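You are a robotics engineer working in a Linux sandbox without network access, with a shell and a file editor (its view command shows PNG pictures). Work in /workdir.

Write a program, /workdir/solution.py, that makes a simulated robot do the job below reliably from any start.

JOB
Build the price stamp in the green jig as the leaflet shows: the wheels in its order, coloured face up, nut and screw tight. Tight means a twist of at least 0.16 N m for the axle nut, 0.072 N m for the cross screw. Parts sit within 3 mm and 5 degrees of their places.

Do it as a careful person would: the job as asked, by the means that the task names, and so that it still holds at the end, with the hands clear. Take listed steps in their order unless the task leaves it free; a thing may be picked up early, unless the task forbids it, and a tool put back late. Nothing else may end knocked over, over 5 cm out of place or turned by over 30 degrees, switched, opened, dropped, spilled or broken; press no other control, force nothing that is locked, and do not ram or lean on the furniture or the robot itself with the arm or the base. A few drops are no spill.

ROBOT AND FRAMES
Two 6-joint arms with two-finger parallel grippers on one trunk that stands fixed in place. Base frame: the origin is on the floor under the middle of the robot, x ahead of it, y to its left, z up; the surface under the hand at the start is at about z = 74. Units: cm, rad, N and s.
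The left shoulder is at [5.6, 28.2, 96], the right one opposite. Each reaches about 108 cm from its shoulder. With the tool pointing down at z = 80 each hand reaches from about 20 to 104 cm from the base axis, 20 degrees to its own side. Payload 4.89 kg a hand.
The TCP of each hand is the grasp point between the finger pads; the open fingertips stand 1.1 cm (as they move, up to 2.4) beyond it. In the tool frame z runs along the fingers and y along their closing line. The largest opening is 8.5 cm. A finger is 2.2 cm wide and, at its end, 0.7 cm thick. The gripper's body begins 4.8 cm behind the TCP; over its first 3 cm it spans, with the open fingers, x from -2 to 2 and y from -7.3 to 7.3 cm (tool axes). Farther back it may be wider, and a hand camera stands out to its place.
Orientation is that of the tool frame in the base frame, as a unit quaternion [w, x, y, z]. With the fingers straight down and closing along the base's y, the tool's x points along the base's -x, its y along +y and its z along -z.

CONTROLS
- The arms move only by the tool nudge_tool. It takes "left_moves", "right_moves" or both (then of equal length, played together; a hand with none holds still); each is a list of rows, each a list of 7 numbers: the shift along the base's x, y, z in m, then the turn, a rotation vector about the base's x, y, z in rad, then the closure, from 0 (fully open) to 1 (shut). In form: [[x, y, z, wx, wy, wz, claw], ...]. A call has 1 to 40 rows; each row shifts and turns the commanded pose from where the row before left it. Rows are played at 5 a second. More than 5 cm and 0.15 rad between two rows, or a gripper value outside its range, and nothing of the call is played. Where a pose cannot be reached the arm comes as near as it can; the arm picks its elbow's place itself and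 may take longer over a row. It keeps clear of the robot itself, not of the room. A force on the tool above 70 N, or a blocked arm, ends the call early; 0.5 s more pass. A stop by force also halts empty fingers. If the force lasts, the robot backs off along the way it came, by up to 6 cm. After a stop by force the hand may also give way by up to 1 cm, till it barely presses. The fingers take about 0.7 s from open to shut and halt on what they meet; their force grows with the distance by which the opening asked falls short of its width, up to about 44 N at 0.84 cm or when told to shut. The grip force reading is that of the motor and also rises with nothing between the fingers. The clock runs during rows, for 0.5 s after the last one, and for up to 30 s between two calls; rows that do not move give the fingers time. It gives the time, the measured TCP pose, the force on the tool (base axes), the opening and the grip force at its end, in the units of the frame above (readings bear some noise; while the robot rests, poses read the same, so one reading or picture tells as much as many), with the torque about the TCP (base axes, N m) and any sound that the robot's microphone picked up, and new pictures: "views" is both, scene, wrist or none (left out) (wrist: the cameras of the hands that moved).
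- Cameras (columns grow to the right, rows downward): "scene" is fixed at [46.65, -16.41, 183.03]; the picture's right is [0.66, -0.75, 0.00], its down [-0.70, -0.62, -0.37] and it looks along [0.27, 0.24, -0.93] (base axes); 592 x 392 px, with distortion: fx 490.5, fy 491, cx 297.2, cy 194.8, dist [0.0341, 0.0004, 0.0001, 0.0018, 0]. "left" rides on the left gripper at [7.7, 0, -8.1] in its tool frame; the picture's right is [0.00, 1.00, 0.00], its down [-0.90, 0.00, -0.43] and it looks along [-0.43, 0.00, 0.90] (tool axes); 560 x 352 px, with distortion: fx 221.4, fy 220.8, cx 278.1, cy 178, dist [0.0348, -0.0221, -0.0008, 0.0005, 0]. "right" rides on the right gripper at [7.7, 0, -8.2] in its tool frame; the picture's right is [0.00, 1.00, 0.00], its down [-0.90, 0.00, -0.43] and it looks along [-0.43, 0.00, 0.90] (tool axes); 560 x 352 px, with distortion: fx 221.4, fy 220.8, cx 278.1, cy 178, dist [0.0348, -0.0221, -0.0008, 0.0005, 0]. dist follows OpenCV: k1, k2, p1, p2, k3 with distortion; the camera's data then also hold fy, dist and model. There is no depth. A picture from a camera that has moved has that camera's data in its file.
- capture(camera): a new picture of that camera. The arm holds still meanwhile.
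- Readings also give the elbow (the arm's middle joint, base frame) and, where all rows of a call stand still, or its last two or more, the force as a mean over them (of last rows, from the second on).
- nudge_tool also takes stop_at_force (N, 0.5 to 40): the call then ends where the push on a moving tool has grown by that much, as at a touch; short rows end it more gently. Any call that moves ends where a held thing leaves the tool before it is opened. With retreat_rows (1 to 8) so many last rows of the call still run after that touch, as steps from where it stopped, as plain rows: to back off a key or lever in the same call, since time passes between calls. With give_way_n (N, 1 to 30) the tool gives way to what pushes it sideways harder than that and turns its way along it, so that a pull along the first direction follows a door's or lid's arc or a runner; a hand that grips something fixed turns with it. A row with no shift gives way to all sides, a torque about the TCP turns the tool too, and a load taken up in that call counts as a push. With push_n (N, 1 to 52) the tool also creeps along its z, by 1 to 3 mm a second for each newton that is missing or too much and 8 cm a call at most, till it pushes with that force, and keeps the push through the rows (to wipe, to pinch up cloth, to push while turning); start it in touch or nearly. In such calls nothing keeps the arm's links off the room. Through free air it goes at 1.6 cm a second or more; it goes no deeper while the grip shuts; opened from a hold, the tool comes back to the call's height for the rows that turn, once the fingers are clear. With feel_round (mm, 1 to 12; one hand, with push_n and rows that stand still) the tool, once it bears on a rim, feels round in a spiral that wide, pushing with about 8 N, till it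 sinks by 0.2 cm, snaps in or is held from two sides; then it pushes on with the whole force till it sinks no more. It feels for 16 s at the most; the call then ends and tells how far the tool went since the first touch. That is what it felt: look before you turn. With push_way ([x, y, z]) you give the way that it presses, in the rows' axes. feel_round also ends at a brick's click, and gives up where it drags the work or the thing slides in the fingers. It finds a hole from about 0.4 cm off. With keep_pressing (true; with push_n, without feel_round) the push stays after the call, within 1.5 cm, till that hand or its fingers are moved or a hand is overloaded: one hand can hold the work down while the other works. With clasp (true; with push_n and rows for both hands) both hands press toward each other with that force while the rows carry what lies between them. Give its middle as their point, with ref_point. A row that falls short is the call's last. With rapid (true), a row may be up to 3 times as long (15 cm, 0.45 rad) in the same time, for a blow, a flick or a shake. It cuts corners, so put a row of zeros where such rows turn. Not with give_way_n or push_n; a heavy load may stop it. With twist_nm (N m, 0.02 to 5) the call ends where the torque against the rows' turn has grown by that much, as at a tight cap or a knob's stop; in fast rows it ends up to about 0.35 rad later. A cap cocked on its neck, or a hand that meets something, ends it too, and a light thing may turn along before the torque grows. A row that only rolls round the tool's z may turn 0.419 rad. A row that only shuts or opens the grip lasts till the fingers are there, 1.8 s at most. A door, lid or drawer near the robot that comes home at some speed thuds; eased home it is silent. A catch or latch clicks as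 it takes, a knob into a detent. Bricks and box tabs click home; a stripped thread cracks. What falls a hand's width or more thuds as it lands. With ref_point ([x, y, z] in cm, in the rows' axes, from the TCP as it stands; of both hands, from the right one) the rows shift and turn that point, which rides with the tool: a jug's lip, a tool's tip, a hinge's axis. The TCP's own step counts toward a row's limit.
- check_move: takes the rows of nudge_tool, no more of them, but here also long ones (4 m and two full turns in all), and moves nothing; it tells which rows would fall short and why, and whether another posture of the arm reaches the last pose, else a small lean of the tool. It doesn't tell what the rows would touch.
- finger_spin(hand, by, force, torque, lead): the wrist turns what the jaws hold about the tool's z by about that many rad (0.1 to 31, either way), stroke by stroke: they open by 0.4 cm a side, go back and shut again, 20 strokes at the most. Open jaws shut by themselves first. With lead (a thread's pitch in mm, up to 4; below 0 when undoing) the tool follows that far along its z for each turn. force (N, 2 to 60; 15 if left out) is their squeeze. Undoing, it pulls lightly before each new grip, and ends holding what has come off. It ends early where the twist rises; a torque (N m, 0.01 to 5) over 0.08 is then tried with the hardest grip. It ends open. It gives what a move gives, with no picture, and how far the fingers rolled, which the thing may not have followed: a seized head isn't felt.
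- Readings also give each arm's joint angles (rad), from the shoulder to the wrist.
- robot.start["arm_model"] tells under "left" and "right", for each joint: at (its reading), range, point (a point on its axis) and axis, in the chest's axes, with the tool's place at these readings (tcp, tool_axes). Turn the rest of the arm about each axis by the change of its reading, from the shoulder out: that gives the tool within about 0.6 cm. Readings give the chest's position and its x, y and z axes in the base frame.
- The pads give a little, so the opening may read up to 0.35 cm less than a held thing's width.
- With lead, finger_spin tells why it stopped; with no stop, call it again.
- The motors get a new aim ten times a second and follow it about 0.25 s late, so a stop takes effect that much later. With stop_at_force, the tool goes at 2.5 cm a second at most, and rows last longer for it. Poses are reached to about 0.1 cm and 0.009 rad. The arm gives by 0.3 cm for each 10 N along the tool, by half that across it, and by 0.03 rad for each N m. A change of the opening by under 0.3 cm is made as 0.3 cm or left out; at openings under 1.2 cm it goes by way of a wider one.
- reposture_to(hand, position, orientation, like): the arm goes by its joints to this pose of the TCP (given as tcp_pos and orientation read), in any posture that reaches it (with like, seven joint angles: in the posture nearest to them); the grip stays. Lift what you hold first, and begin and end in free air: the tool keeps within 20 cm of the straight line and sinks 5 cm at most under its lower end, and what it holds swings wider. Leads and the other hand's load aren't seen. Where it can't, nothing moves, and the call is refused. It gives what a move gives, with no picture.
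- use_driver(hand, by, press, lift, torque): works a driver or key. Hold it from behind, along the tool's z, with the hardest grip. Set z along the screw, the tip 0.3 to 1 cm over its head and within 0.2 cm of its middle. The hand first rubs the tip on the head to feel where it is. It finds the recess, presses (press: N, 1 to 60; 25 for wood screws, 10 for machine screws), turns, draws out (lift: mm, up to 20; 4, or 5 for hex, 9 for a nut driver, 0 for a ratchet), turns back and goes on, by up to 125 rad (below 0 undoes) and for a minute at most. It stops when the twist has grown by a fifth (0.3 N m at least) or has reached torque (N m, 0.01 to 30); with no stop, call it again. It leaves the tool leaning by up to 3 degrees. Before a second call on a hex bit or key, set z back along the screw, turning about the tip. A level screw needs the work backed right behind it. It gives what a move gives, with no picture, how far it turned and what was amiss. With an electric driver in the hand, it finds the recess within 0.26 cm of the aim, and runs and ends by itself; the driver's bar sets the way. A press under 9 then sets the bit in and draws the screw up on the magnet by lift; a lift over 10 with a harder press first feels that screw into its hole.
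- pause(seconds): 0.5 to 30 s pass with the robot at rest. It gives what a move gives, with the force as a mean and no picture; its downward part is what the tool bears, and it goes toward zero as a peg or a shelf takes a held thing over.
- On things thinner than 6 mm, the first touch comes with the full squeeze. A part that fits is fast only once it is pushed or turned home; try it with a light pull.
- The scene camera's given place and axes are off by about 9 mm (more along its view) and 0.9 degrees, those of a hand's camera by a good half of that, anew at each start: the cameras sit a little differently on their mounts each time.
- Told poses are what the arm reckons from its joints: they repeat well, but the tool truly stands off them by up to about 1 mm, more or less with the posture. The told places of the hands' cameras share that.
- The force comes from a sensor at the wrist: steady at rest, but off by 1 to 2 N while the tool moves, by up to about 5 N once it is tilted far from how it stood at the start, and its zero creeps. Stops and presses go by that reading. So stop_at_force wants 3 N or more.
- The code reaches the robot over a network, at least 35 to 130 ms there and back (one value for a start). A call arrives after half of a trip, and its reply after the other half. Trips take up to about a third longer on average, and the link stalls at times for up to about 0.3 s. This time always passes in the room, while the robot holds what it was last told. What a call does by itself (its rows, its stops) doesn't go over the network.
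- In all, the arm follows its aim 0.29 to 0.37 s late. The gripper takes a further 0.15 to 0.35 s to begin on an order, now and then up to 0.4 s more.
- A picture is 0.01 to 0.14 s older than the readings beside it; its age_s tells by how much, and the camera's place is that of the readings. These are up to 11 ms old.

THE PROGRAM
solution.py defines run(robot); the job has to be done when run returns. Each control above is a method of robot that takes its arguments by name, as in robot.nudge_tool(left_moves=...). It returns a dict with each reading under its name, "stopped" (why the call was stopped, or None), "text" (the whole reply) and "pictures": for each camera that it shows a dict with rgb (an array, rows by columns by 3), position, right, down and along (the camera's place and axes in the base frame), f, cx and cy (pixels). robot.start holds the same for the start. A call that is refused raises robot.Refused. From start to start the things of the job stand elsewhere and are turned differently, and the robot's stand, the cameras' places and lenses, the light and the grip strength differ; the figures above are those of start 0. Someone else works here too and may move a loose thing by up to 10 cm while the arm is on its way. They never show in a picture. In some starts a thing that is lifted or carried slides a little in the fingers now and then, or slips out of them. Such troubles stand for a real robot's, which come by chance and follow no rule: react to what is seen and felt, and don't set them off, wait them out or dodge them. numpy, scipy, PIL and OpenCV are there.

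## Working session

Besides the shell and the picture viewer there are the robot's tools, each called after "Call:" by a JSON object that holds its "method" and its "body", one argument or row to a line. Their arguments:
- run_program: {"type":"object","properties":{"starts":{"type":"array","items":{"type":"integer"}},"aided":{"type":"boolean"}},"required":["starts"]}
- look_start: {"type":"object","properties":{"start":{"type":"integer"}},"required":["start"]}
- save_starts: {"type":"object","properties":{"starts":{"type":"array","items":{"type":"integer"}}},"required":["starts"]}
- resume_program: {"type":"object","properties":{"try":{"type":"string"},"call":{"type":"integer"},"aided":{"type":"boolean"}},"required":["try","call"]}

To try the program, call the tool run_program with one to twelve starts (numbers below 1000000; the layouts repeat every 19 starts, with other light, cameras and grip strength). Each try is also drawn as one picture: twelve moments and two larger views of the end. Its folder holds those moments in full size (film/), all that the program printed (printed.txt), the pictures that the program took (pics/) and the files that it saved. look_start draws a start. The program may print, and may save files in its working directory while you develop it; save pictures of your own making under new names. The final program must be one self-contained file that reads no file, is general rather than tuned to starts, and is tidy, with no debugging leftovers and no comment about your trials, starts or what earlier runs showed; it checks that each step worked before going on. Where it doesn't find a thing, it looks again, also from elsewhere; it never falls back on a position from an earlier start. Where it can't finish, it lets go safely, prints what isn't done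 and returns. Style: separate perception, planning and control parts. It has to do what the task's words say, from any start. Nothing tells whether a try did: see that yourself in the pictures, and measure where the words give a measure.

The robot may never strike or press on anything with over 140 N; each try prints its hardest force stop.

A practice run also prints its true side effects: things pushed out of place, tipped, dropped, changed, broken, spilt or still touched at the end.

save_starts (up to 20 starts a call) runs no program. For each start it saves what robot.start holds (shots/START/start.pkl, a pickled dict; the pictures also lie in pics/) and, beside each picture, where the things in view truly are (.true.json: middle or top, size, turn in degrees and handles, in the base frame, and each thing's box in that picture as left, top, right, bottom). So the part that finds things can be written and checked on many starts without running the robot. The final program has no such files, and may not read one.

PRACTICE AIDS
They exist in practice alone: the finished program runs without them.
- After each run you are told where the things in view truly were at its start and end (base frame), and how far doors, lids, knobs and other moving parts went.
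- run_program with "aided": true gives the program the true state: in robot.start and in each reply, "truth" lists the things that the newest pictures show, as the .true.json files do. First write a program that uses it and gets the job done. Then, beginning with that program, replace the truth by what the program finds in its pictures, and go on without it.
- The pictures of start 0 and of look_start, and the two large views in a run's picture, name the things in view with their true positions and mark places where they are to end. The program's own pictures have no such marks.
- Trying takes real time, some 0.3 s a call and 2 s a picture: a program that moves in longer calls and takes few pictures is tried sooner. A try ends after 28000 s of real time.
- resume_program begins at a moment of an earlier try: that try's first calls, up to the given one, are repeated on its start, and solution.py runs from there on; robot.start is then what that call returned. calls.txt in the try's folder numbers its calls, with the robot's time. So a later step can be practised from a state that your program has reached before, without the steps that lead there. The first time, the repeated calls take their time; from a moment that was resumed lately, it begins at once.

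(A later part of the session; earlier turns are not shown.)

View /workdir/tmp/a.png

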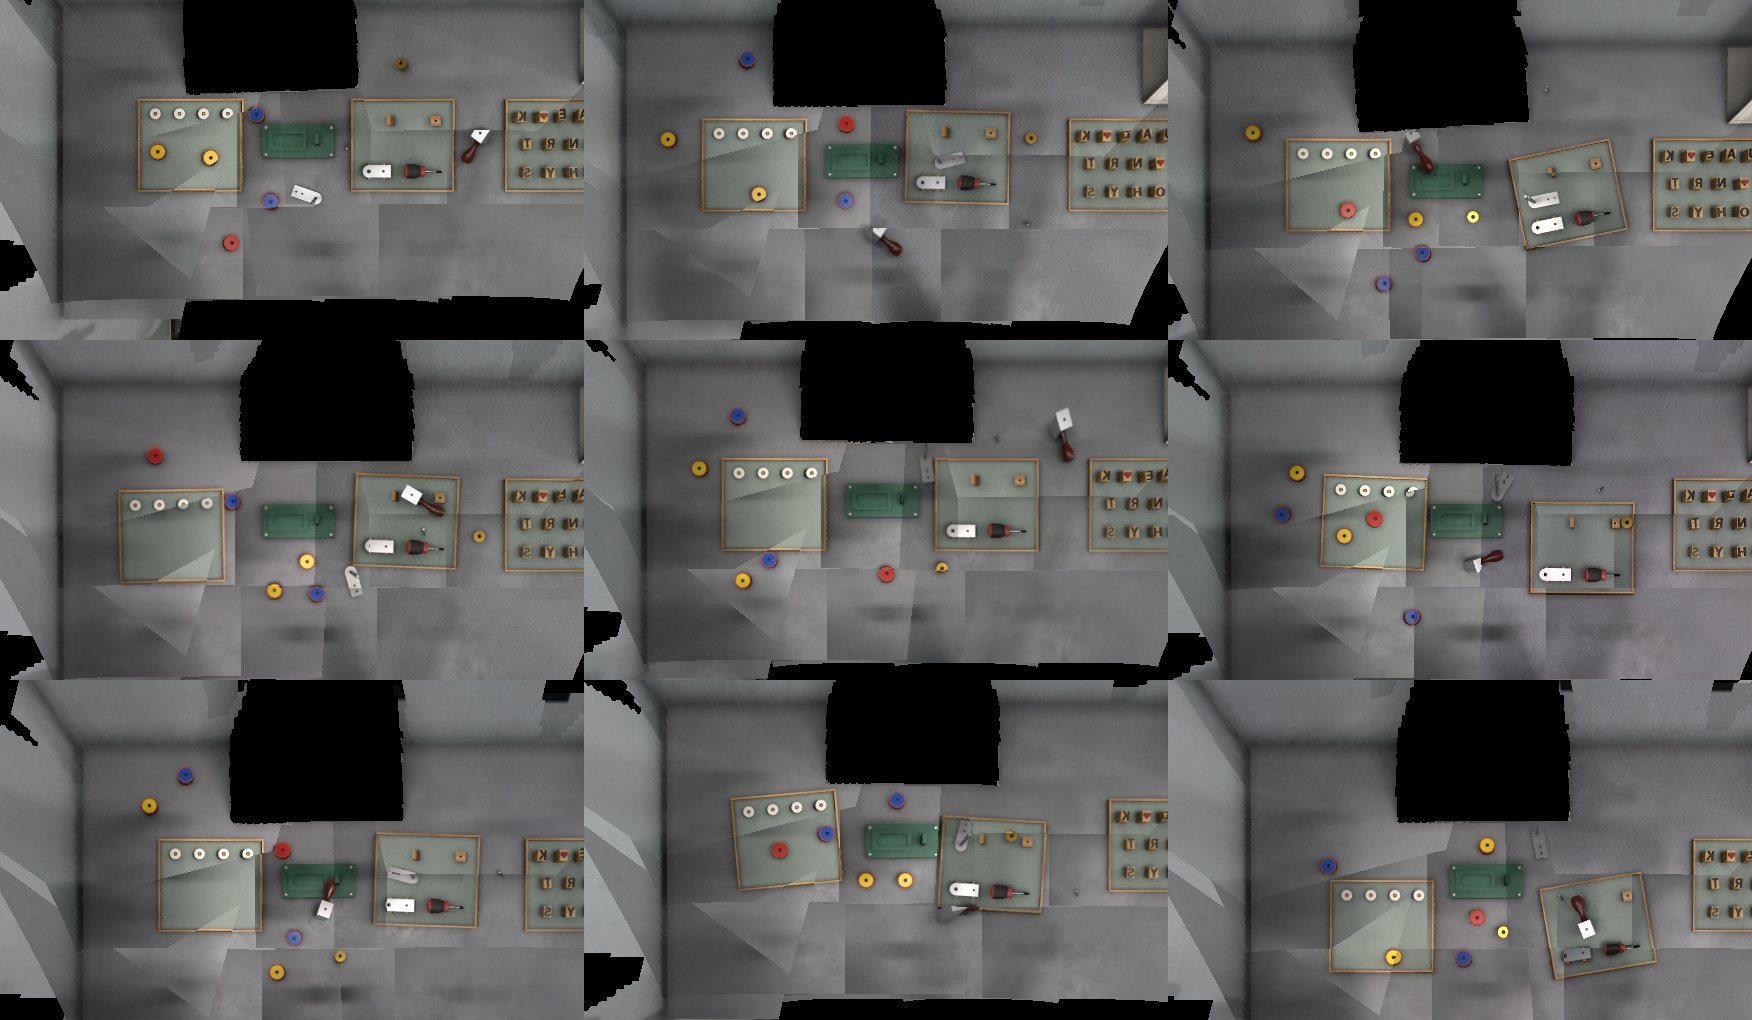

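```bash
cd /workdir && cat tmp/e2.py tmp/e3.py tmp/e5.py; for f in runs/00[7-9]_start0/log.txt runs/00[7-9]_start0/printed.txt; do echo == $f; cut -c1-190 $f | head -50; done 2>/dev/null | head -170
```

```text
def stack(L,shape,G,z,tag,offs,thick):
    P=level_pose((79.78,8.46,74.97),rad(-90))
    A=tool_axes(rad(-90))
    def at(p): return pose(np.array(p)-A@G[:3,3],A)
    top=P[2,3]+AXLE
    L.move(up(L,90),over(at(P[:3,3]),90)); L.settle(at((79.78,8.46-3,top+.6)))
    G,v=in_hand(L,shape,G,tag+'h1')
    b=fit([v],JIG_SHAPE,JIG,(.3,.3,.3,0,0,.02),blockers=[Body(shape,v.tool@G),Body(AXLE_SHAPE,P),Body(BLOCK_SHAPE,P@pose((4.3,0,.4)))]); print('jig',show(b.frame),b.support)
    b=fit([v],AXLE_SHAPE,P,(.3,.3,.05,0,0,.01),blockers=[Body(shape,v.tool@G),Body(BLOCK_SHAPE,P@pose((4.3,0,.4)))]); print('plate',show(b.frame),b.support)
    c=b.frame[:3,3].copy(); c[2]=top
    for o in offs:
        L.move(at(c+(o[0],o[1],.4))); L.settle(at(c+(o[0],o[1],.3)))
        print('try',o,'actual',(L.tool@G)[:3,3]-c)
        s=descend(L,1.3,force=4,step=.1); print('    at',(L.tool@G)[:3,3]-c)
        if s and len(o)>2:
            L.play(np.zeros((2,6)),push_n=8,feel_round=o[2]); st(L,'feel'); extra(L); print('    at',(L.tool@G)[:3,3]-c)
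        if o is not offs[-1]:
            L.move(shifted(L.tool,EZ*(top+.5-(L.tool@G)[2,3])),stride=.3); 
            G,v=in_hand(L,shape,G,tag+'h2')
    descend(L,(L.tool@G)[2,3]-z+.3,force=5,step=.4); print('    at',(L.tool@G)[:3,3]-c,'above seat',(L.tool@G)[2,3]-z); extra(L)
    snap(L,tag+'down')
    L.grip(L.opening+.9); st(L,'released'); extra(L)
    L.move(shifted(L.tool,EZ*8),stride=2); snap(L,tag+'after')
def run(robot):
    rb,L,R=setup(robot)
    F=locate(rb,L,'type wheel',WHEEL_SHAPE,(54.4,20.3,74.5),rad(-20),'w',z=88,guess=lambda t:level_pose(t['centre'][:2]+[74],rad(t['yaw']+18)))
    L.grip(5.2)
    T=tips_at(apply(F,(0,0,.15)),tool_axes(yaw_of(F)+rad(-18)),3.9)
    L.move(over(T,82)); L.settle(shifted(T,EZ*2)); L.move(T,stride=.3,stop_at_force=5); st(L,'at grasp')
    L.grip(0); st(L,'gripped'); G=inverse(L.tool)@F
    L.move(shifted(L.tool,EZ*4)); st(L,'lifted')
    G,_=in_hand(L,WHEEL_SHAPE,G,'wh0')
    stack(L,WHEEL_SHAPE,G,75.37,'w',[(0,0),(.1,0),(.2,0),(0,.1),(0,.2),(0,-.2),(.35,0,4),(0,0)],.9)
    F=locate(rb,L,'spacer',SPACER_SHAPE,(86.4,21.8,75.5),rad(0),'s',z=90,guess=lambda t:level_pose(t['centre'][:2]+[75.3],0))
    L.grip(3.6)
    T=tips_at(apply(F,(0,0,-.02)),tool_axes(rad(-45)),2.6)
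    L.move(over(T,84)); L.settle(shifted(T,EZ*2)); L.move(T,stride=.3,stop_at_force=5); st(L,'at grasp')
    L.grip(0); st(L,'gripped'); G=inverse(L.tool)@F
    L.move(shifted(L.tool,EZ*4),stride=1); st(L,'lifted')
    G,_=in_hand(L,SPACER_SHAPE,G,'sh0')
    stack(L,SPACER_SHAPE,G,76.27,'s',[(0,0),(.1,0),(.2,0),(0,.2),(0,-.3,4),(0,0)],.4)
    L.move(up(L,95),pose((55,35,98),DOWN))
def stack(L,shape,G,z,tag):
    P=PL
    A=tool_axes(rad(-90))
    def at(p): return pose(np.array(p)-A@G[:3,3],A)
    top=P[2,3]+AXLE
    L.move(up(L,90),over(at(P[:3,3]),90)); L.settle(at((79.78,8.46-3,top+.6)))
    G,v=in_hand(L,shape,G,tag+'h1',spread=(.2,.1,.01,.005,.01,.02))
    b=fit([v],AXLE_SHAPE,P,(.3,.3,.01,0,0,.01),blockers=[Body(shape,v.tool@G),Body(BLOCK_SHAPE,P@pose((4.3,0,.4))),Body(Shape([prism(circle(2.1),.4,z-P[2,3])]),P)]); print('plate',show(b.frame),b.support)
    c=b.frame[:3,3].copy(); c[2]=top
    peck(L,at(c),.8,.13)
    s=descend(L,(L.tool@G)[2,3]-z+.5,force=5,step=.4); print('    at',(L.tool@G)[:3,3]-c,'above seat',(L.tool@G)[2,3]-z); extra(L)
    L.grip(L.opening+.9); extra(L)
    L.move(shifted(L.tool,EZ*(87-L.tool[2,3])),stride=2); snap(L,tag+'after')
def run(robot):
    rb,L,R=setup(robot)
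    z=76.65
    for k,(w,s) in enumerate([((64.8,10.4,74),27.6),((86.4,13.9,74),33.4),((75.6,25.6,74.5),39.2),((77.1,38.5,74.5),None)]):
        F=locate(rb,L,'type wheel',WHEEL_SHAPE,w,rad(-10),f'w{k}',z=90,guess=lambda t:level_pose(t['centre'][:2]+[t['foot_top_z'][0]],rad(t['yaw']+18)),spread=(.5,.5,.01,0,0,.2))
        L.grip(5.2)
        h=(yaw_of(F)+rad(18)+rad(18))%rad(36)-rad(18)
        T=tips_at(apply(F,(0,0,.15)),tool_axes(h),3.9)
        L.move(over(T,88)); L.settle(shifted(T,EZ*2)); L.move(T,stride=.3,stop_at_force=5); st(L,'at grasp')
        L.grip(0); st(L,'gripped'); G=inverse(L.tool)@F
        L.move(shifted(L.tool,EZ*4))
        stack(L,WHEEL_SHAPE,G,z,f'w{k}'); z+=.9
        if s is None: break
        F=locate(rb,L,'spacer',SPACER_SHAPE,(86.4,s,75.5),rad(0),f's{k}',z=90,guess=lambda t:level_pose(t['centre'][:2]+[75.3],0),spread=(.5,.5,.01,0,0,0))
        L.grip(3.6)
        T=tips_at(apply(F,(0,0,.02)),tool_axes(rad(-45)),2.6)
        L.move(over(T,84)); L.settle(shifted(T,EZ*2)); L.move(T,stride=.3,stop_at_force=5); st(L,'at grasp')
        L.grip(0); st(L,'gripped'); G=inverse(L.tool)@F
        L.move(shifted(L.tool,EZ*4),stride=1)
        stack(L,SPACER_SHAPE,G,z,f's{k}'); z+=.4
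    L.move(up(L,95),pose((55,35,98),DOWN))
    F=locate(rb,R,'cover plate',COVER_SHAPE,(72.3,-16,75.5),rad(0),'c',z=90,guess=lambda t:level_pose(t['centre'][:2]+[75.3],rad(t['yaw']))@pose((-2.3,0,0)),spread=(.5,.5,.01,0,0,.1))
    R.grip(4.2)
    T=F@tips_at((2.3,0,-.1),tool_axes(math.pi),3)
    R.move(over(T,86)); R.settle(shifted(T,EZ*2)); R.move(T,stride=.3,stop_at_force=5); st(R,'at grasp')
    R.grip(0); st(R,'gripped'); G=inverse(R.tool)@F
    R.move(shifted(R.tool,EZ*4),stride=1)
    goal=PL@pose((0,0,AXLE))
    R.move(up(R,90),over(goal@inverse(G),90)); R.settle(shifted(goal,(-3.5,0,.8))@inverse(G))
    G,v=in_hand(R,COVER_SHAPE,G,'ch1',spread=(.2,.1,.01,.005,.01,.02))
    b=fit([v],BLOCK_SHAPE,PL@pose((4.3,0,.4)),(.3,.3,.01,0,0,.02),blockers=[Body(COVER_SHAPE,v.tool@G)]); print('block',show(b.frame),b.support)
    goal=b.frame@pose((-4.3,0,AXLE-.4))
    peck(R,goal@inverse(G),.8,.13)
    descend(R,2,step=.2); print('cover',show(R.tool@G)); snap(R,'cdown')
    R.grip(4); R.move(shifted(R.tool,EZ*5)); snap(R,'cafter')
    R.move(up(R,95),pose((60,-42,100),DOWN))
def run(robot):
    rb,L,R=setup(robot)
    c=np.array((79.8,8.5,83.4))
    for k in range(4):
        L.reply=rb.finger_spin(hand='left',by=20.0,force=20,torque=.22,lead=1.25); st(L,'spin'); extra(L); print('yaw',np.degrees(split_axes(L.tool[:3,:3])[0])); snap(L,f'nspin{k}'); print(truth(rb,'axle nut',c),truth(rb,'cover plate',c)['yaw'])
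        print({k:v for k,v in L.reply.items() if not k.startswith(('left_','right_','text','truth','chest'))})
        if L.reply['stopped']: break
    L.move(shifted(L.tool,EZ*6)); snap(L,'ndone')
    L.move(up(L,95),pose((55,35,98),DOWN))
    R.move(pose((70,-12,92),DOWN))
    k=0
    for h,t in ((0,0),(50,0),(-50,0),(100,0),(20,20),(-100,0)):
        A=tool_axes(rad(h),rad(t)); T=aim_at((78.6,-8.4,74.3) if k==0 else p,A,22 if k==0 else 17.5); 
        R.move(T); snap(R,f'sc{k}'); k+=1; tr=truth(rb,'cross screw',c); print(tr); p=tr['centre']
== runs/007_start0/log.txt
{'name': 'type wheel', 'centre': [54.4, 20.3, 74.4], 'size': [4.1, 3.9, 0.9], 'yaw': -22.0, 'tilt': 0, 'foot_top_z': [74.0, 74.9]}
w [54.326 20.363 74.03 ] yaw -4.65 lean 0.00 support 0.84
at grasp   t 112.5 [54.37 20.35 76.39] F [-0.2, 0.1, -0.7] T [-0.01, -0.03, 0.01] op 5.21 gf 0.1 | 
gripped    t 114.4 [54.38 20.35 76.39] F [-0.04, -0.18, -0.39] T [0.04, -0.01, 0.03] op 3.91 gf 44.0 | 
lifted     t 115.6 [54.37 20.35 80.42] F [0.2, -0.4, -0.9] T [0.07, 0.02, -0.01] op 3.91 gf 43.9 | 
wh0 in hand offset [ 0.03  -0.026 -0.095 -0.006 -0.003  0.002] support 0.67
wh1 in hand offset [-0.033  0.026  0.05   0.009  0.008  0.007] support 0.72
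jig [79.804  8.475 73.99 ] yaw -89.99 lean 0.00 0.8002631664276123
plate [79.797  8.487 74.951] yaw -90.04 lean 0.00 0.9520595073699951
try (0, 0) actual [-0.013  0.002  0.285]
descend    t 126.7 [79.78  8.39 84.87] F [-0.1, -0.5, -0.1] T [0.08, 0.0, 0.02] op 3.91 gf 44.4 | 
    at [-0.027 -0.025 -1.005]
try (0.1, 0) actual [ 0.077 -0.028  0.235]
descend    t 136.0 [79.9   8.4  84.82] F [-0.2, -0.7, 0.2] T [0.13, 0.0, 0.0] op 3.91 gf 43.3 | 
    at [ 0.097 -0.018 -1.055]
wh2 in hand offset [ 0.039 -0.018 -0.045  0.    -0.009  0.006] support 0.64
try (0.2, 0) actual [0.223 0.009 0.309]
descend    t 142.7 [80.03  8.48 85.9 ] F [-0.8, -0.5, 0.4] T [0.1, -0.09, 0.01] op 3.91 gf 44.1 | stopped in row 7 (left hand): TOUCH
    at [ 0.223  0.019 -0.021]
wh2 in hand offset [-0.016  0.009  0.024  0.     0.002  0.007] support 0.64
try (0, 0.1) actual [0.09  0.083 0.273]
descend    t 153.4 [79.89  8.51 84.95] F [0.0, -0.9, -0.1] T [0.14, 0.0, 0.02] op 3.91 gf 44.0 | 
    at [ 0.1    0.053 -0.947]
wh2 in hand offset [ 0.018 -0.005 -0.025 -0.    -0.005 -0.001] support 0.66
try (0, 0.2) actual [0.078 0.179 0.278]
descend    t 163.4 [79.87  8.64 85.92] F [0.3, -0.6, 0.7] T [0.07, 0.01, -0.01] op 3.91 gf 43.3 | stopped in row 8 (left hand): TOUCH
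    at [ 0.068  0.179 -0.002]
wh2 in hand offset [-0.014  0.001  0.02  -0.003  0.004  0.005] support 0.66
try (0, -0.2) actual [ 0.008 -0.232  0.347]
descend    t 170.5 [79.8   8.25 85.91] F [-0.2, -0.4, 0.5] T [0.07, -0.02, 0.02] op 3.91 gf 43.8 | stopped in row 8 (left hand): TOUCH
    at [-0.005 -0.219  0.007]
wh2 in hand offset [ 0.011 -0.006 -0.021  0.001 -0.     0.   ] support 0.62
try (0.35, 0, 4) actual [0.298 0.053 0.317]
descend    t 179.8 [80.1   8.51 85.89] F [0.1, -0.7, 0.5] T [0.11, 0.01, 0.01] op 3.91 gf 43.5 | stopped in row 7 (left hand): TOUCH
    at [ 0.278  0.043 -0.033]
feel       t 197.1 [80.1   8.6  85.89] F [0.18, -1.01, 7.62] T [0.09, 0.05, 0.01] op 3.91 gf 43.7 | 
   TEXT the left tool went since the first touch: [-0.03, 0.07, -0.01]
    at [ 0.275  0.136 -0.033]
wh2 in hand offset [ 0.022  0.02   0.024  0.007 -0.019  0.006] support 0.65
try (0, 0) actual [-0.005 -0.011  0.321]
descend    t 204.5 [79.78  8.51 84.87] F [-0.1, -0.5, 0.0] T [0.07, -0.03, 0.03] op 3.91 gf 44.0 | 
    at [-0.005  0.019 -1.029]
descend    t 206.0 [79.83  8.49 83.94] F [0.5, -0.3, -1.1] T [0.07, 0.06, 0.0] op 3.91 gf 43.5 | stopped in row 5 (left hand): TOUCH
    at [ 0.045 -0.001 -1.959] above seat 6.141051835392588
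released   t 207.8 [79.83  8.48 83.95] F [0.29, -0.37, -0.84] T [0.06, 0.04, 0.0] op 4.83 gf 0.2 | 
{'name': 'spacer', 'centre': [86.4, 21.8, 75.5], 'size': [2.6, 2.6, 0.4], 'yaw': -90.0, 'tilt': 0, 'foot_top_z': [75.3, 75.7]}
s [86.472 21.764 75.132] yaw 0.34 lean 0.00 support 0.87
at grasp   t 226.7 [86.51 21.76 77.46] F [-0.1, -0.6, 0.4] T [0.1, -0.01, 0.01] op 3.65 gf 0.1 | 
gripped    t 228.7 [86.51 21.76 77.47] F [0.02, -0.7, -0.01] T [0.12, 0.0, 0.02] op 2.51 gf 43.4 | 
lifted     t 230.5 [86.46 21.76 81.48] F [0.5, -0.5, -0.9] T [0.08, 0.07, -0.03] op 2.51 gf 43.9 | 
== runs/008_start0/log.txt
{'name': 'type wheel', 'centre': [64.8, 10.4, 74.4], 'size': [4.1, 3.9, 0.9], 'yaw': -62.0, 'tilt': 0, 'foot_top_z': [74.0, 74.9]}
w0 [64.793 10.362 73.999] yaw -46.68 lean 0.00 support 0.90
at grasp   t 235.6 [64.76 10.36 76.4 ] F [0.2, -0.6, -0.1] T [0.09, 0.03, 0.01] op 5.24 gf 0.1 | 
gripped    t 237.6 [64.76 10.35 76.41] F [0.12, -0.69, 0.03] T [0.1, 0.03, 0.01] op 3.95 gf 43.4 | 
w0h1 in hand offset [ 0.013 -0.005  0.     0.001  0.006 -0.006] support 0.65
plate [79.821  8.525 74.95 ] yaw -90.15 lean 0.00 0.8186963796615601
peck0      t 252.5 [79.81  8.54 85.09] F [0.1, -0.6, 0.0] T [0.1, 0.0, 0.02] op 3.95 gf 43.3 | 
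     off [-0.012 -0.018 -0.771]
descend    t 257.0 [79.84  8.52 78.7 ] F [-0.1, -0.3, 2.9] T [0.06, 0.04, 0.01] op 3.95 gf 43.1 | 
    at [ 0.021 -0.028 -7.161] above seat -0.36100778117985044
{'name': 'spacer', 'centre': [86.4, 27.6, 75.5], 'size': [2.6, 2.6, 0.4], 'yaw': -90.0, 'tilt': 0, 'foot_top_z': [75.3, 75.7]}
s0 [86.375 27.587 75.299] yaw -0.00 lean 0.00 support 0.89
at grasp   t 277.8 [86.38 27.56 77.71] F [0.3, -0.7, 0.3] T [0.1, 0.05, 0.02] op 3.57 gf 0.0 | 
gripped    t 279.8 [86.38 27.56 77.71] F [0.18, -0.76, 0.2] T [0.12, 0.05, 0.01] op 2.51 gf 43.2 | 
s0h1 in hand offset [ 0.016 -0.056 -0.001  0.001  0.006  0.   ] support 0.90
plate [79.819  8.518 74.95 ] yaw -89.99 lean 0.00 0.8112642168998718
peck0      t 294.9 [79.82  8.54 85.06] F [0.0, -0.8, 0.1] T [0.12, -0.01, 0.01] op 2.51 gf 43.2 | 
     off [-0.023 -0.005 -0.802]
descend    t 298.6 [79.85  8.52 79.58] F [-0.3, -0.4, 3.0] T [0.1, 0.01, 0.01] op 2.51 gf 43.6 | 
    at [ 0.025 -0.029 -6.282] above seat -0.3821076816742419
{'name': 'type wheel', 'centre': [86.4, 13.9, 74.4], 'size': [4.1, 3.9, 0.9], 'yaw': -33.0, 'tilt': 0, 'foot_top_z': [74.0, 74.9]}
w1 [86.375 13.881 73.997] yaw -17.29 lean 0.00 support 0.85
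at grasp   t 318.0 [86.4  13.87 76.45] F [-0.2, -0.7, 1.1] T [0.13, -0.02, 0.03] op 5.21 gf 0.2 | 
gripped    t 319.8 [86.43 13.88 76.48] F [0.07, -0.54, 2.46] T [0.12, -0.02, 0.01] op 3.95 gf 43.7 | 
w1h1 in hand offset [ 0.029 -0.015 -0.     0.002  0.003 -0.01 ] support 0.71
plate [79.811  8.502 74.951] yaw -89.86 lean 0.00 0.9014952778816223
peck0      t 334.5 [79.91  8.47 85.87] F [-0.8, -0.6, -0.7] T [0.13, -0.07, 0.01] op 3.95 gf 44.1 | stopped in row 7 (left hand): TOUCH
     off [ 0.093 -0.004 -0.063]
peck1      t 343.4 [79.86  8.5  85.22] F [0.4, -0.7, 0.1] T [0.11, 0.05, 0.02] op 3.95 gf 43.7 | 
     off [ 0.043  0.026 -0.713]
descend    t 347.1 [79.81  8.51 80.08] F [0.2, -0.8, 1.0] T [0.13, -0.01, 0.02] op 3.95 gf 44.2 | stopped in row 15 (left hand): TOUCH
    at [-0.014  0.036 -5.853] above seat -0.35298705174959366
{'name': 'spacer', 'centre': [86.4, 33.4, 75.5], 'size': [2.6, 2.6, 0.4], 'yaw': -90.0, 'tilt': 0, 'foot_top_z': [75.3, 75.7]}
s1 [86.359 33.384 75.299] yaw 0.00 lean 0.00 support 0.88
at grasp   t 364.4 [86.35 33.37 77.76] F [0.5, -0.7, 0.3] T [0.1, 0.08, 0.01] op 3.65 gf 0.1 | 
gripped    t 366.2 [86.35 33.37 77.75] F [0.31, -0.47, 0.21] T [0.09, 0.06, 0.03] op 2.51 gf 44.0 | 
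s1h1 in hand offset [ 0.026 -0.072 -0.001  0.001  0.005  0.   ] support 0.87
plate [79.852  8.463 74.95 ] yaw -89.99 lean 0.00 0.9362044930458069
peck0      t 380.2 [79.85  8.5  85.07] F [-0.6, -0.6, -0.1] T [0.1, -0.08, 0.02] op 2.51 gf 43.5 | 
     off [-0.026 -0.022 -0.832]
descend    t 383.3 [79.86  8.5  80.93] F [0.3, -0.7, 2.2] T [0.14, 0.0, 0.03] op 2.51 gf 44.3 | 
    at [-0.006 -0.032 -4.972] above seat -0.3718749903233203
{'name': 'type wheel', 'centre': [75.6, 25.6, 74.9], 'size': [4.1, 3.9, 0.9], 'yaw': 166.0, 'tilt': 0, 'foot_top_z': [74.5, 75.4]}
w2 [75.576 25.579 74.498] yaw 178.30 lean 0.00 support 0.95
at grasp   t 399.9 [75.6  25.57 76.91] F [0.1, -0.2, 0.4] T [0.03, 0.03, 0.02] op 5.21 gf 0.1 | 
gripped    t 401.9 [75.6  25.56 76.92] F [0.06, -0.24, 0.42] T [0.01, 0.04, 0.02] op 3.99 gf 43.8 | 
w2h1 in hand offset [-0.014  0.024 -0.002  0.002 -0.006 -0.   ] support 0.69
plate [79.835  8.482 74.95 ] yaw -90.12 lean 0.00 0.8470087051391602
peck0      t 420.5 [79.77  8.46 85.01] F [-0.2, -0.5, 0.4] T [0.11, -0.05, 0.02] op 3.99 gf 43.0 | 
     off [-0.067 -0.015 -0.865]
== runs/009_start0/log.txt
{'name': 'type wheel', 'centre': [64.8, 10.4, 74.4], 'size': [4.1, 3.9, 0.9], 'yaw': -62.0, 'tilt': 0, 'foot_top_z': [74.0, 74.9]}
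w0 [64.791 10.354 73.996] yaw -46.98 lean 0.00 support 0.93
at grasp   t 334.5 [64.77 10.38 76.35] F [-0.3, -0.4, 0.2] T [0.07, -0.06, 0.01] op 5.21 gf 0.1 | 
gripped    t 336.4 [64.77 10.37 76.35] F [-0.34, -0.46, 0.19] T [0.09, -0.07, 0.0] op 3.95 gf 43.0 | 
w0h1 in hand offset [ 0.006  0.    -0.002 -0.001  0.    -0.005] support 0.64
plate [79.78   8.515 74.95 ] yaw -89.59 lean 0.00 0.8961013555526733
peck0      t 355.0 [79.81  8.55 85.04] F [-0.3, -0.3, -0.2] T [0.05, -0.03, 0.01] op 3.95 gf 43.7 | 
     off [ 0.001  0.003 -0.766]
descend    t 356.6 [79.85  8.55 83.96] F [-0.5, -0.8, 1.3] T [0.14, -0.03, 0.02] op 3.95 gf 42.7 | stopped in row 5 (left hand): TOUCH
    at [ 0.041  0.003 -1.846] above seat 4.953755051035344
{'name': 'spacer', 'centre': [86.4, 27.6, 75.5], 'size': [2.6, 2.6, 0.4], 'yaw': -90.0, 'tilt': 0, 'foot_top_z': [75.3, 75.7]}
s0 [86.386 27.594 75.298] yaw 0.00 lean 0.00 support 0.90
at grasp   t 375.7 [86.43 27.6  77.72] F [-0.2, -0.7, 0.1] T [0.09, -0.04, 0.02] op 3.57 gf 0.2 | 
gripped    t 377.4 [86.43 27.6  77.72] F [-0.13, -0.59, 0.23] T [0.08, -0.01, 0.03] op 2.51 gf 43.9 | 
s0h1 in hand offset [ 0.042 -0.014 -0.001  0.001  0.006  0.   ] support 0.92
plate [79.795  8.509 74.951] yaw -89.79 lean 0.00 0.8262145519256592
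peck0      t 394.9 [79.85  8.51 85.08] F [0.4, -0.7, 0.2] T [0.11, 0.05, 0.03] op 2.51 gf 43.7 | 
     off [ 0.037 -0.019 -0.794]
descend    t 396.5 [79.87  8.49 84.01] F [-0.1, -0.6, 1.0] T [0.08, 0.03, 0.02] op 2.51 gf 43.7 | stopped in row 5 (left hand): TOUCH
    at [ 0.053 -0.049 -1.863] above seat 4.03660319792381
{'name': 'type wheel', 'centre': [86.4, 13.9, 74.4], 'size': [4.1, 3.9, 0.9], 'yaw': -33.0, 'tilt': 0, 'foot_top_z': [74.0, 74.9]}
w1 [86.384 13.9   73.998] yaw -22.82 lean 0.00 support 0.90
at grasp   t 411.9 [86.38 13.88 76.45] F [-0.4, -0.8, 0.1] T [0.14, -0.04, 0.02] op 5.21 gf 0.0 | 
gripped    t 413.6 [86.39 13.88 76.53] F [-0.24, -0.65, 1.92] T [0.14, 0.0, 0.01] op 4.03 gf 43.9 | 
w1h1 in hand offset [ 0.005 -0.032 -0.001  0.001  0.004 -0.016] support 0.70
plate [79.811  8.505 74.95 ] yaw -89.73 lean 0.00 0.8709625005722046
peck0      t 428.2 [79.82  8.48 85.21] F [-0.2, -0.6, 0.2] T [0.09, -0.04, 0.02] op 4.03 gf 44.0 | 
     off [-0.01  -0.003 -0.772]
descend    t 429.9 [79.84  8.46 84.11] F [-0.1, -0.3, 0.9] T [0.08, -0.02, 0.02] op 4.03 gf 43.4 | stopped in row 5 (left hand): TOUCH
    at [ 0.017 -0.023 -1.872] above seat 3.6275937600010764
{'name': 'spacer', 'centre': [86.4, 33.4, 75.5], 'size': [2.6, 2.6, 0.4], 'yaw': -90.0, 'tilt': 0, 'foot_top_z': [75.3, 75.7]}
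s1 [86.371 33.37  75.299] yaw -0.00 lean 0.00 support 0.88
at grasp   t 450.1 [86.38 33.4  77.78] F [0.1, -0.3, 0.0] T [0.05, 0.02, 0.02] op 3.65 gf 0.1 | 
gripped    t 452.1 [86.38 33.4  77.8 ] F [0.12, -0.37, 0.27] T [0.02, 0.04, 0.03] op 2.51 gf 43.9 | 
s1h1 in hand offset [ 0.036 -0.014 -0.001  0.001  0.006  0.   ] support 0.84
plate [79.805  8.509 74.95 ] yaw -89.73 lean 0.00 0.8158231377601624
peck0      t 469.5 [79.82  8.57 85.09] F [0.2, -0.9, 0.0] T [0.13, 0.03, 0.03] op 2.51 gf 44.1 | 
     off [ 0.009  0.007 -0.862]
descend    t 472.6 [79.88  8.56 81.37] F [-0.2, -0.9, 0.7] T [0.14, -0.04, 0.04] op 2.51 gf 43.3 | stopped in row 12 (left hand): TOUCH
    at [ 0.066  0.015 -4.582] above seat 0.01787842848575849
{'name': 'type wheel', 'centre': [75.6, 25.6, 74.9], 'size': [4.1, 3.9, 0.9], 'yaw': 166.0, 'tilt': 0, 'foot_top_z': [74.5, 75.4]}
w2 [75.572 25.581 74.496] yaw 177.73 lean 0.00 support 0.94
at grasp   t 492.3 [75.54 25.54 76.86] F [0.0, -0.4, -0.2] T [0.06, -0.01, 0.01] op 5.21 gf 0.1 | 
gripped    t 494.2 [75.57 25.57 76.87] F [0.06, -0.52, 0.24] T [0.1, 0.02, 0.0] op 3.99 gf 44.2 | 
w2h1 in hand offset [-0.041 -0.016 -0.004  0.001 -0.015 -0.007] support 0.67
plate [79.808  8.543 74.95 ] yaw -89.92 lean 0.00 0.8173000812530518
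peck0      t 510.5 [79.8   8.55 84.97] F [-0.1, -0.3, 0.0] T [0.04, -0.01, 0.03] op 3.99 gf 44.0 | 
     off [ 0.01  -0.038 -0.859]
descend    t 512.1 [79.79  8.57 83.89] F [-0.2, -0.7, -0.8] T [0.1, -0.03, 0.0] op 3.99 gf 44.0 | stopped in row 5 (left hand): TOUCH
    at [-0.017 -0.015 -1.939] above seat 2.2612654166356805
== runs/007_start0/printed.txt
== runs/008_start0/printed.txt
== runs/009_start0/printed.txt
```

```bash
cd /workdir && cat tmp/e1.py; cut -c1-170 runs/006_start0/printed.txt runs/006_start0/log.txt 2>/dev/null | head -50; for r in 010 012 013; do echo == $r; cut -c1-330 runs/${r}_start0/log.txt | head -42; done | cut -c1-300 | head -110
```

```text
def run(robot):
    rb,L,R=setup(robot)
    R.move(pose((60,-42,100),DOWN))
    F=locate(rb,L,'axle plate',AXLE_SHAPE,(65.6,-.8,77),rad(-20),'ax',guess=lambda t:level_pose(t['centre'][:2]+[74],rad(t['yaw']))@pose((-2.3,0,0)))
    L.grip(3)
    T=tips_at(apply(F,(0,0,5.8)),tool_axes(yaw_of(F)),.8)
    L.move(over(T,90)); L.settle(shifted(T,EZ*4)); L.move(T,stride=.5,stop_at_force=5); st(L,'at grasp')
    L.grip(0); st(L,'gripped'); G=inverse(L.tool)@F
    L.move(shifted(L.tool,EZ*4)); st(L,'lifted')
    G,_=in_hand(L,AXLE_SHAPE,G,'axh0')
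    goal=JIG@pose((0,0,JIG_TOP))
    L.move(shifted(goal,EZ*4)@inverse(G)); L.settle(shifted(goal,EZ*2.5)@inverse(G))
    G,v=in_hand(L,AXLE_SHAPE,G,'axh1')
    b=fit([v],JIG_SHAPE,JIG,(.3,.3,.3,0,0,.02),blockers=[Body(AXLE_SHAPE,v.tool@G)]); print('jig',show(b.frame),b.support)
    goal=b.frame@pose((0,0,JIG_TOP))
    L.settle(shifted(goal,EZ*.7)@inverse(G)); st(L,'hover')
    descend(L,1.2,step=.1); print('plate at',show(L.tool@G)); extra(L)
    L.grip(3); st(L,'released'); extra(L)
    L.move(shifted(L.tool,EZ*6)); v=snap(L,'axp')
    b=fit([v],AXLE_SHAPE,goal,(.3,.3,.3,.02,.02,.05)); print('placed',show(b.frame),b.support)
    L.move(up(L,95),pose((55,35,98),DOWN))
    P=b.frame
    # block
    def gb(t):
        F=level_pose(t['centre'],rad(t['yaw']))@pose(rotation=rot(EY*rad(t['tilt'])))
        return F@pose((-3.15,0,-3.08))
    F=locate(rb,R,'handle block',BLOCK_SHAPE,(79,-42,77),rad(0),'bl',guess=gb,spread=(.5,.5,.5,.02,.1,.1))
    R.grip(4.5)
    T=F@tips_at((0,0,3.6),tool_axes(0),2.6)
    R.move(over(T,92),T@pose((0,0,-5))); R.settle(T@pose((0,0,-4))); R.move(T,stride=.5,stop_at_force=5); st(R,'at grasp')
    R.grip(0); st(R,'gripped'); G=inverse(R.tool)@F
    R.move(shifted(R.tool,EZ*6)); st(R,'lifted')
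    G,_=in_hand(R,BLOCK_SHAPE,G,'blh0')
    goal=P@pose((BLOCK_X,0,PLATE))
    print('roll',np.degrees(R.linkage.roll(goal@inverse(G))),R.linkage.posture(goal@inverse(G)) is not None)
    R.move(up(R,92),over(goal@inverse(G),92)); R.settle(shifted(goal,EZ*3.5)@inverse(G))
    G,v=in_hand(R,BLOCK_SHAPE,G,'blh1')
    b=fit([v],JIG_SHAPE,JIG,(.3,.3,.3,0,0,.02),blockers=[Body(BLOCK_SHAPE,v.tool@G),Body(AXLE_SHAPE,P)]); print('jig',show(b.frame),b.support)
    b=fit([v],AXLE_SHAPE,b.frame@pose((0,0,JIG_TOP)),(.3,.3,.0,0,0,.03),blockers=[Body(BLOCK_SHAPE,v.tool@G)]); print('plate',show(b.frame),b.support)
    goal=b.frame@pose((BLOCK_X,0,PLATE))
    R.settle(shifted(goal,EZ*1.4)@inverse(G)); st(R,'hover')
    descend(R,2,step=.1); print('block at',show(R.tool@G),'goal',show(goal)); extra(R)
    for f in (10,10):
        descend(R,1,force=f,step=.1); print('block at',show(R.tool@G)); extra(R)
    R.grip(4.5); st(R,'released'); extra(R)
    R.move(shifted(R.tool,EZ*6)); v=snap(R,'blp')
    b=fit([v],BLOCK_SHAPE,goal,(.3,.3,.3,.02,.02,.05)); print('placed',show(b.frame),b.support)
    R.move(up(R,95),pose((60,-42,100),DOWN))
{'name': 'axle plate', 'centre': [66.3, 1.4, 78.2], 'size': [7.6, 3.0, 8.5], 'yaw': 71.0, 'tilt': 0, 'foot_top_z': [74.0, 82.5]}
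ax [65.586 -0.783 74.057] yaw 71.18 lean 0.00 support 0.91
at grasp       t 20.0 [65.59 -0.78 82.25] F [-0.2, -0.4, 0.1] T [0.07, -0.02, 0.01] op 3.0 gf 0.1 | None | None
gripped        t 22.0 [65.6  -0.77 82.25] F [-0.24, -0.39, 0.09] T [0.09, -0.04, 0.01] op 0.8 gf 43.5 | None | None
lifted         t 23.1 [65.59 -0.78 86.24] F [0.3, -0.5, -1.5] T [0.05, 0.05, -0.02] op 0.8 gf 44.2 | None | None
axh0 in hand offset [ 0.133 -0.031 -0.092 -0.002 -0.009 -0.004] support 0.91
axh1 in hand offset [-0.072  0.007  0.084  0.001  0.001  0.006] support 0.97
jig [79.788  8.506 74.066] yaw -90.04 lean 0.00 0.8625485301017761
hover          t 38.4 [79.85  8.46 83.83] F [0.2, -0.1, -1.3] T [0.04, 0.02, 0.0] op 0.8 gf 44.1 | None | None
descend        t 40.6 [79.78  8.45 83.54] F [0.1, -0.7, 0.3] T [0.11, 0.03, 0.01] op 0.8 gf 43.9 | stopped in row 8 (left hand): the force on the tool changed by as much 
plate at [79.815  8.519 75.338] yaw -89.84 lean 0.44
   TEXT left joints allow a turn about the tool's z of: [1.745, -4.363] / stopped in row 8 (left hand): the force on the tool changed by as much as was asked; the command
released       t 42.4 [79.78  8.46 83.54] F [0.06, -0.47, -0.1] T [0.06, 0.02, 0.01] op 3.0 gf 0.0 | None | None
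   TEXT left joints allow a turn about the tool's z of: [1.745, -4.363]
placed [79.771  8.387 74.871] yaw -90.28 lean 0.19 0.9809586405754089
{'name': 'handle block', 'centre': [78.2, -40.8, 76.5], 'size': [9.5, 2.8, 6.2], 'yaw': 143.0, 'tilt': 18, 'foot_top_z': [72.1, 80.9]}
bl [ 81.267 -43.152  74.463] yaw 142.77 lean 17.68 support 0.85
at grasp       t 63.8 [ 79.86 -42.02  80.16] F [-0.2, -0.3, 0.0] T [0.0, -0.01, 0.02] op 4.52 gf 0.0 | None | None
gripped        t 66.0 [ 79.86 -42.02  80.15] F [-0.15, -0.02, -0.04] T [0.02, -0.02, 0.02] op 2.58 gf 43.3 | None | None
lifted         t 67.3 [ 79.82 -42.03  86.19] F [0.1, 0.1, -1.8] T [-0.06, 0.01, -0.03] op 2.58 gf 43.7 | None | None
blh0 in hand offset [-0.085 -0.055 -0.136  0.002  0.011  0.003] support 0.72
roll -113.62072573808557 True
blh1 in hand offset [-0.012 -0.008  0.049 -0.001 -0.011 -0.004] support 0.92
jig [79.796  8.511 73.98 ] yaw -90.01 lean 0.00 0.8833265900611877
plate [79.784  8.455 74.88 ] yaw -90.11 lean 0.00 0.9721401333808899
hover          t 85.8 [79.76  4.12 82.6 ] F [-0.5, -0.4, -1.2] T [0.07, -0.07, 0.01] op 2.58 gf 44.1 | None | None
descend        t 89.7 [79.75  4.09 81.4 ] F [-0.2, -0.2, 1.5] T [0.07, -0.02, 0.0] op 2.58 gf 43.9 | stopped in row 16 (right hand): the force on the tool changed by as m
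block at [79.721  4.167 75.347] yaw -90.01 lean 0.17 goal [79.776  4.155 75.18 ] yaw -90.11 lean 0.00
   TEXT right joints allow a turn about the tool's z of: [1.047, -4.887] / stopped in row 16 (right hand): the force on the tool changed by as much as was asked; the comm
descend        t 91.8 [79.76  4.1  81.4 ] F [0.1, -0.7, 1.6] T [0.12, -0.04, 0.0] op 2.58 gf 43.9 | stopped in row 8 (right hand): the force on the tool changed by as muc
block at [79.74   4.185 75.347] yaw -90.01 lean 0.08
   TEXT right joints allow a turn about the tool's z of: [1.047, -4.887] / stopped in row 8 (right hand): the force on the tool changed by as much as was asked; the comma
descend        t 93.9 [79.76  4.1  81.4 ] F [0.0, -0.3, 1.1] T [0.08, -0.08, 0.0] op 2.58 gf 43.5 | stopped in row 8 (right hand): the force on the tool changed by as muc
block at [79.74   4.185 75.347] yaw -90.01 lean 0.08
   TEXT right joints allow a turn about the tool's z of: [1.047, -4.887] / stopped in row 8 (right hand): the force on the tool changed by as much as was asked; the comma
released       t 95.7 [79.76  4.1  81.39] F [-0.16, -0.29, 0.82] T [0.04, -0.02, 0.0] op 4.52 gf 0.0 | None | None
   TEXT right joints allow a turn about the tool's z of: [1.047, -4.887]
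placed [79.732  4.115 75.34 ] yaw -90.13 lean 0.21 0.9376261830329895
== 010
spin       t 828.4 [79.91  8.53 85.  ] F [-0.24, -0.72, 0.11] T [0.12, -0.05, 0.02] op 4.1 gf 0.1 | 
   TEXT fingers rolled: 15.882 / strokes: 6
yaw -164.93949330402387
{'name': 'axle nut', 'centre': [79.8, 8.5, 83.0], 'size': [2.8, 2.8, 1.4], 'yaw': 90.0, 'tilt': 0, 'foot_top_z': [82.3, 83.7]} -91.0
{'stopped': None, 't': 828.4, 'fingers rolled': 15.882, 'strokes': 6, 'pictures': {}}
spin       t 899.6 [79.86  8.51 84.8 ] F [-0.69, -1.1, 0.11] T [0.16, -0.09, 0.0] op 4.1 gf 0.0 | the twist at the wrist rose to the torque asked for
   TEXT fingers rolled: 12.584 / strokes: 7 / stopped: the twist at the wrist rose to the torque asked for
yaw 1.8333085127705748
{'name': 'axle nut', 'centre': [79.8, 8.5, 82.7], 'size': [2.8, 2.8, 1.4], 'yaw': 76.0, 'tilt': 0, 'foot_top_z': [82.0, 83.4]} -89.0
{'stopped': 'the twist at the wrist rose to the torque asked for', 't': 899.6, 'fingers rolled': 12.584, 'strokes': 7, 'pictures': {}}
{'name': 'cross screw', 'centre': [78.6, -8.4, 74.3], 'size': [0.9, 0.9, 1.8], 'yaw': -65.0, 'tilt': 80, 'foot_top_z': [73.6, 75.1]}
{'name': 'cross screw', 'centre': [78.6, -8.4, 74.3], 'size': [0.9, 0.9, 1.8], 'yaw': -65.0, 'tilt': 80, 'foot_top_z': [73.6, 75.1]}
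{'name': 'cross screw', 'centre': [78.6, -8.4, 74.3], 'size': [0.9, 0.9, 1.8], 'yaw': -65.0, 'tilt': 80, 'foot_top_z': [73.6, 75.1]}
{'name': 'cross screw', 'centre': [78.6, -8.4, 74.3], 'size': [0.9, 0.9, 1.8], 'yaw': -65.0, 'tilt': 80, 'foot_top_z': [73.6, 75.1]}
{'name': 'cross screw', 'centre': [78.6, -8.4, 74.3], 'size': [0.9, 0.9, 1.8], 'yaw': -65.0, 'tilt': 80, 'foot_top_z': [73.6, 75.1]}
{'name': 'cross screw', 'centre': [78.6, -8.4, 74.3], 'size': [0.9, 0.9, 1.8], 'yaw': -65.0, 'tilt': 80, 'foot_top_z': [73.6, 75.1]}
== 012
sh1 in hand offset [-0.006 -0.014  0.009 -0.021 -0.033  0.   ] support 0.64
[[ 0.999  0.    -0.033 -0.006]
 [-0.    -1.    -0.021  0.014]
 [-0.033  0.021 -0.999  3.809]
 [ 0.     0.     0.     1.   ]]
cover [79.736  8.515 81.573] yaw -88.39 lean 0.00 0.856399416923523
peck0      t 1018.5 [79.87  4.21 85.43] F [-0.1, -1.4, 0.9] T [0.19, -0.03, 0.03] op 0.87 gf 44.0 | stopped in row 11 (left hand): TOUCH
     off [ 0.019  0.007 -0.332]
peck1      t 1024.7 [79.85  4.31 85.44] F [-0.4, -1.2, 1.3] T [0.16, -0.08, 0.02] op 0.87 gf 43.4 | stopped in row 11 (left hand): TOUCH
     off [-0.001  0.107 -0.322]
peck2      t 1035.2 [79.86  4.15 85.45] F [-0.5, -1.2, 1.2] T [0.15, -0.09, 0.03] op 0.87 gf 43.8 | stopped in row 11 (left hand): TOUCH
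     off [ 0.009 -0.053 -0.312]
peck3      t 1040.5 [79.95  4.23 85.16] F [-0.6, -1.3, 0.3] T [0.17, -0.08, 0.03] op 0.87 gf 43.3 | 
     off [ 0.099  0.027 -0.602]
descend    t 1042.3 [79.91  4.23 84.94] F [-0.4, -1.5, 1.4] T [0.23, -0.07, 0.02] op 0.87 gf 43.8 | stopped in row 6 (left hand): TOUCH
   at [ 0.067  0.02  -0.822]
{'name': 'cross screw', 'centre': [79.8, 4.2, 82.0], 'size': [0.9, 0.9, 1.8], 'yaw': -122.0, 'tilt': 1, 'foot_top_z': [81.1, 82.9]}
spin       t 1107.2 [79.85  4.24 84.84] F [-0.21, -1.19, 0.22] T [0.2, 0.01, 0.02] op 1.48 gf 0.0 | 
   TEXT fingers rolled: 16.005 / strokes: 7
yaw -16.43841849779812
{'name': 'cross screw', 'centre': [79.8, 4.2, 81.8], 'size': [0.9, 0.9, 1.8], 'yaw': 44.0, 'tilt': 0, 'foot_top_z': [80.9, 82.7]}
spin       t 1166.9 [79.86  4.22 84.52] F [-0.8, -0.88, 0.54] T [0.13, -0.1, 0.02] op 1.44 gf 0.1 | 
   TEXT fingers rolled: 15.184 / strokes: 6
yaw -166.33265531246545
{'name': 'cross screw', 'centre': [79.8, 4.2, 81.6], 'size': [0.9, 0.9, 1.8], 'yaw': -107.0, 'tilt': 0, 'foot_top_z': [80.7, 82.5]}
spin       t 1212.6 [79.86  4.2  84.45] F [-0.2, -1.23, -0.05] T [0.19, -0.01, 0.02] op 1.44 gf 0.0 | the twist at the wrist rose to the torque asked for
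   TEXT fingers rolled: 6.65 / strokes: 5 / stopped: the twist at the wrist rose to the torque asked for
yaw -36.72493686418685
{'name': 'cross screw', 'centre': [79.8, 4.2, 81.5], 'size': [0.9, 0.9, 1.8], 'yaw': -150.0, 'tilt': 0, 'foot_top_z': [80.6, 82.4]}
gripped    t 1214.6 [79.86  4.2  84.45] F [-0.29, -1.24, 0.08] T [0.13, -0.02, 0.01] op 0.87 gf 43.8 | 
twist      t 1215.9 [79.85  4.21 84.45] F [-0.3, -1.6, 0.2] T [0.21, -0.05, 0.01] op 0.87 gf 43.3 | stopped in row 4 (left hand): the torque grew by the amount asked; the commanded pose is now the measured one
   t0 0.01 yaw -38.536829935845425
   pause   t 1217.0 [79.85  4.21 84.45] F [-0.38, -1.31, 0.18] T [0.18, -0.03, 0.03] op 0.87 gf 43.9 | 
{'name': 'cross screw', 'centre': [79.8, 4.2, 81.5], 'size': [0.9, 0.9, 1.8], 'yaw': -151.0, 'tilt': 0, 'foot_top_z': [80.6, 82.4]}
twist      t 1218.2 [79.85  4.2  84.45] F [-0.6, -1.0, 0.0] T [0.11, -0.08, 0.0] op 0.87 gf 43.7 | stopped in row 4 (left hand): the torque grew by the amount asked; the commanded pose is now the measured one
   t0 0.03 yaw -39.87809583361903
   pause   t 1219.3 [79.85  4.2  84.45] F [-0.38, -1.08, 0.23] T [0.11, -0.03, 0.01] op 0.87 gf 43.4 | 
{'name': 'cross screw', 'centre': [79.8, 4.2, 81.5], 'size': [0.9, 0.9, 1.8], 'yaw': -151.0, 'tilt': 0, 'foot_top_z': [80.6, 82.4]}
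twist      t 1227.7 [79.83  4.19 84.44] F [-0.2, -1.1, 0.2] T [0.14, -0.03, 0.09] op 0.87 gf 43.5 | 
   t0 0.01 yaw -74.15224063371238
   pause   t 1228.8 [79.83  4.19 84.44] F [-0.17, -1.0, 0.45] T [0.12, -0.02, 0.06] op 0.87 gf 44.1 | 
{'name': 'cross screw', 'centre': [79.8, 4.2, 81.5], 'size': [0.9, 0.9, 1.8], 'yaw': -156.0, 'tilt': 0, 'foot_top_z': [80.6, 82.4]}
== 013
open hand -36.7 Tz 0.02 [0.01 0.02 0.03 0.02] op 1.44 0.0 [-150.0, -93.0, -90.0, -91.0]
shut hand -36.7 Tz 0.02 [0.01 0.01 0.03 0.03] op 0.87 43.3 [-150.0, -93.0, -90.0, -91.0]
cw hand -38.5 Tz 0.12 [0.07 0.05 0.05 0.06] op 0.87 43.7 [-152.0, -95.0, -92.0, -91.0]
cw hand -40.5 Tz 0.11 [0.07 0.07 0.06 0.06] op 0.87 44.3 [-152.0, -95.0, -92.0, -91.0]
cw hand -42.5 Tz 0.12 [0.09 0.04 0.06 0.06] op 0.87 44.3 [-153.0, -95.0, -92.0, -91.0]
cw hand -44.4 Tz 0.12 [0.09 0.05 0.04 0.06] op 0.87 44.3 [-154.0, -95.0, -92.0, -91.0]
cw hand -46.5 Tz 0.11 [0.06 0.04 0.07 0.05] op 0.87 43.8 [-154.0, -95.0, -92.0, -91.0]
cw hand -48.5 Tz 0.11 [0.08 0.05 0.05 0.05] op 0.87 44.0 [-155.0, -95.0, -92.0, -91.0]
cw hand -50.4 Tz 0.1 [0.07 0.06 0.05 0.05] op 0.87 44.2 [-155.0, -95.0, -92.0, -91.0]
cw hand -52.4 Tz 0.1 [0.06 0.05 0.04 0.05] op 0.87 43.1 [-156.0, -95.0, -92.0, -91.0]
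cw hand -61.0 Tz 0.11 [0.06 0.06 0.05 0.04] op 0.87 43.4 [-156.0, -95.0, -92.0, -91.0]
cw hand -69.8 Tz 0.12 [0.06 0.03 0.05 0.04] op 0.87 44.3 [-157.0, -95.0, -92.0, -91.0]
cw hand -78.2 Tz 0.09 [0.06 0.05 0.04 0.04] op 0.87 44.3 [-157.0, -95.0, -92.0, -91.0]
cw hand -87.1 Tz 0.05 [0.04 0.03 0.03 0.03] op 0.87 43.9 [-157.0, -95.0, -92.0, -91.0]
cw hand -95.4 Tz 0.12 [0.08 0.07 0.07 0.07] op 0.87 43.6 [-157.0, -95.0, -92.0, -91.0]
cw hand -104.1 Tz 0.16 [0.08 0.07 0.07 0.07] op 0.87 43.8 [-158.0, -95.0, -92.0, -91.0]
open hand -104.1 Tz 0.02 [0.02 0.02 0.01 0.02] op 1.52 0.0 [-158.0, -94.0, -91.0, -91.0]
shut hand -104.0 Tz 0.04 [0.05 0.04 0.05 0.05] op 0.87 43.3 [-158.0, -95.0, -92.0, -91.0]
ccw hand -102.3 Tz -0.01 [0.01 0.01 0.03 0.03] op 0.87 43.9 [-157.0, -93.0, -90.0, -91.0]
ccw hand -100.2 Tz -0.01 [0.01 0.01 0.02 0.01] op 0.87 44.0 [-156.0, -93.0, -90.0, -91.0]
ccw hand -98.2 Tz -0.03 [0.   0.   0.01 0.01] op 0.87 43.7 [-156.0, -93.0, -90.0, -91.0]
ccw hand -96.1 Tz -0.03 [0.   0.01 0.   0.01] op 0.87 43.6 [-156.0, -93.0, -90.0, -90.0]
ccw hand -94.1 Tz -0.03 [ 0.   -0.01  0.    0.  ] op 0.87 43.9 [-155.0, -92.0, -89.0, -90.0]
ccw hand -92.1 Tz -0.05 [-0.03 -0.02  0.    0.  ] op 0.87 43.7 [-154.0, -92.0, -89.0, -90.0]
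ccw hand -90.2 Tz -0.06 [-0.03 -0.02  0.   -0.01] op 0.87 43.4 [-153.0, -92.0, -89.0, -90.0]
ccw hand -88.2 Tz -0.05 [-0.03 -0.02  0.   -0.01] op 0.87 43.9 [-152.0, -92.0, -89.0, -90.0]
ccw hand -79.6 Tz -0.07 [-0.02 -0.02 -0.02 -0.01] op 0.87 43.7 [-145.0, -91.0, -89.0, -90.0]
ccw hand -71.0 Tz -0.05 [-0.02 -0.03 -0.03 -0.02] op 0.87 43.9 [-137.0, -91.0, -89.0, -90.0]
ccw hand -62.6 Tz -0.03 [-0.03  0.    0.   -0.01] op 0.87 43.5 [-129.0, -91.0, -89.0, -89.0]
ccw hand -53.9 Tz -0.01 [-0.01  0.   -0.01 -0.01] op 0.87 43.4 [-120.0, -91.0, -89.0, -89.0]
ccw hand -45.1 Tz -0.02 [ 0.    0.   -0.01 -0.01] op 0.87 43.8 [-111.0, -91.0, -89.0, -89.0]
ccw hand -36.5 Tz 0.0 [0.02 0.   0.   0.01] op 0.87 43.9 [-103.0, -91.0, -89.0, -89.0]
open hand -36.5 Tz 0.0 [0.01 0.01 0.01 0.01] op 1.56 0.1 [-103.0, -91.0, -89.0, -89.0]
```

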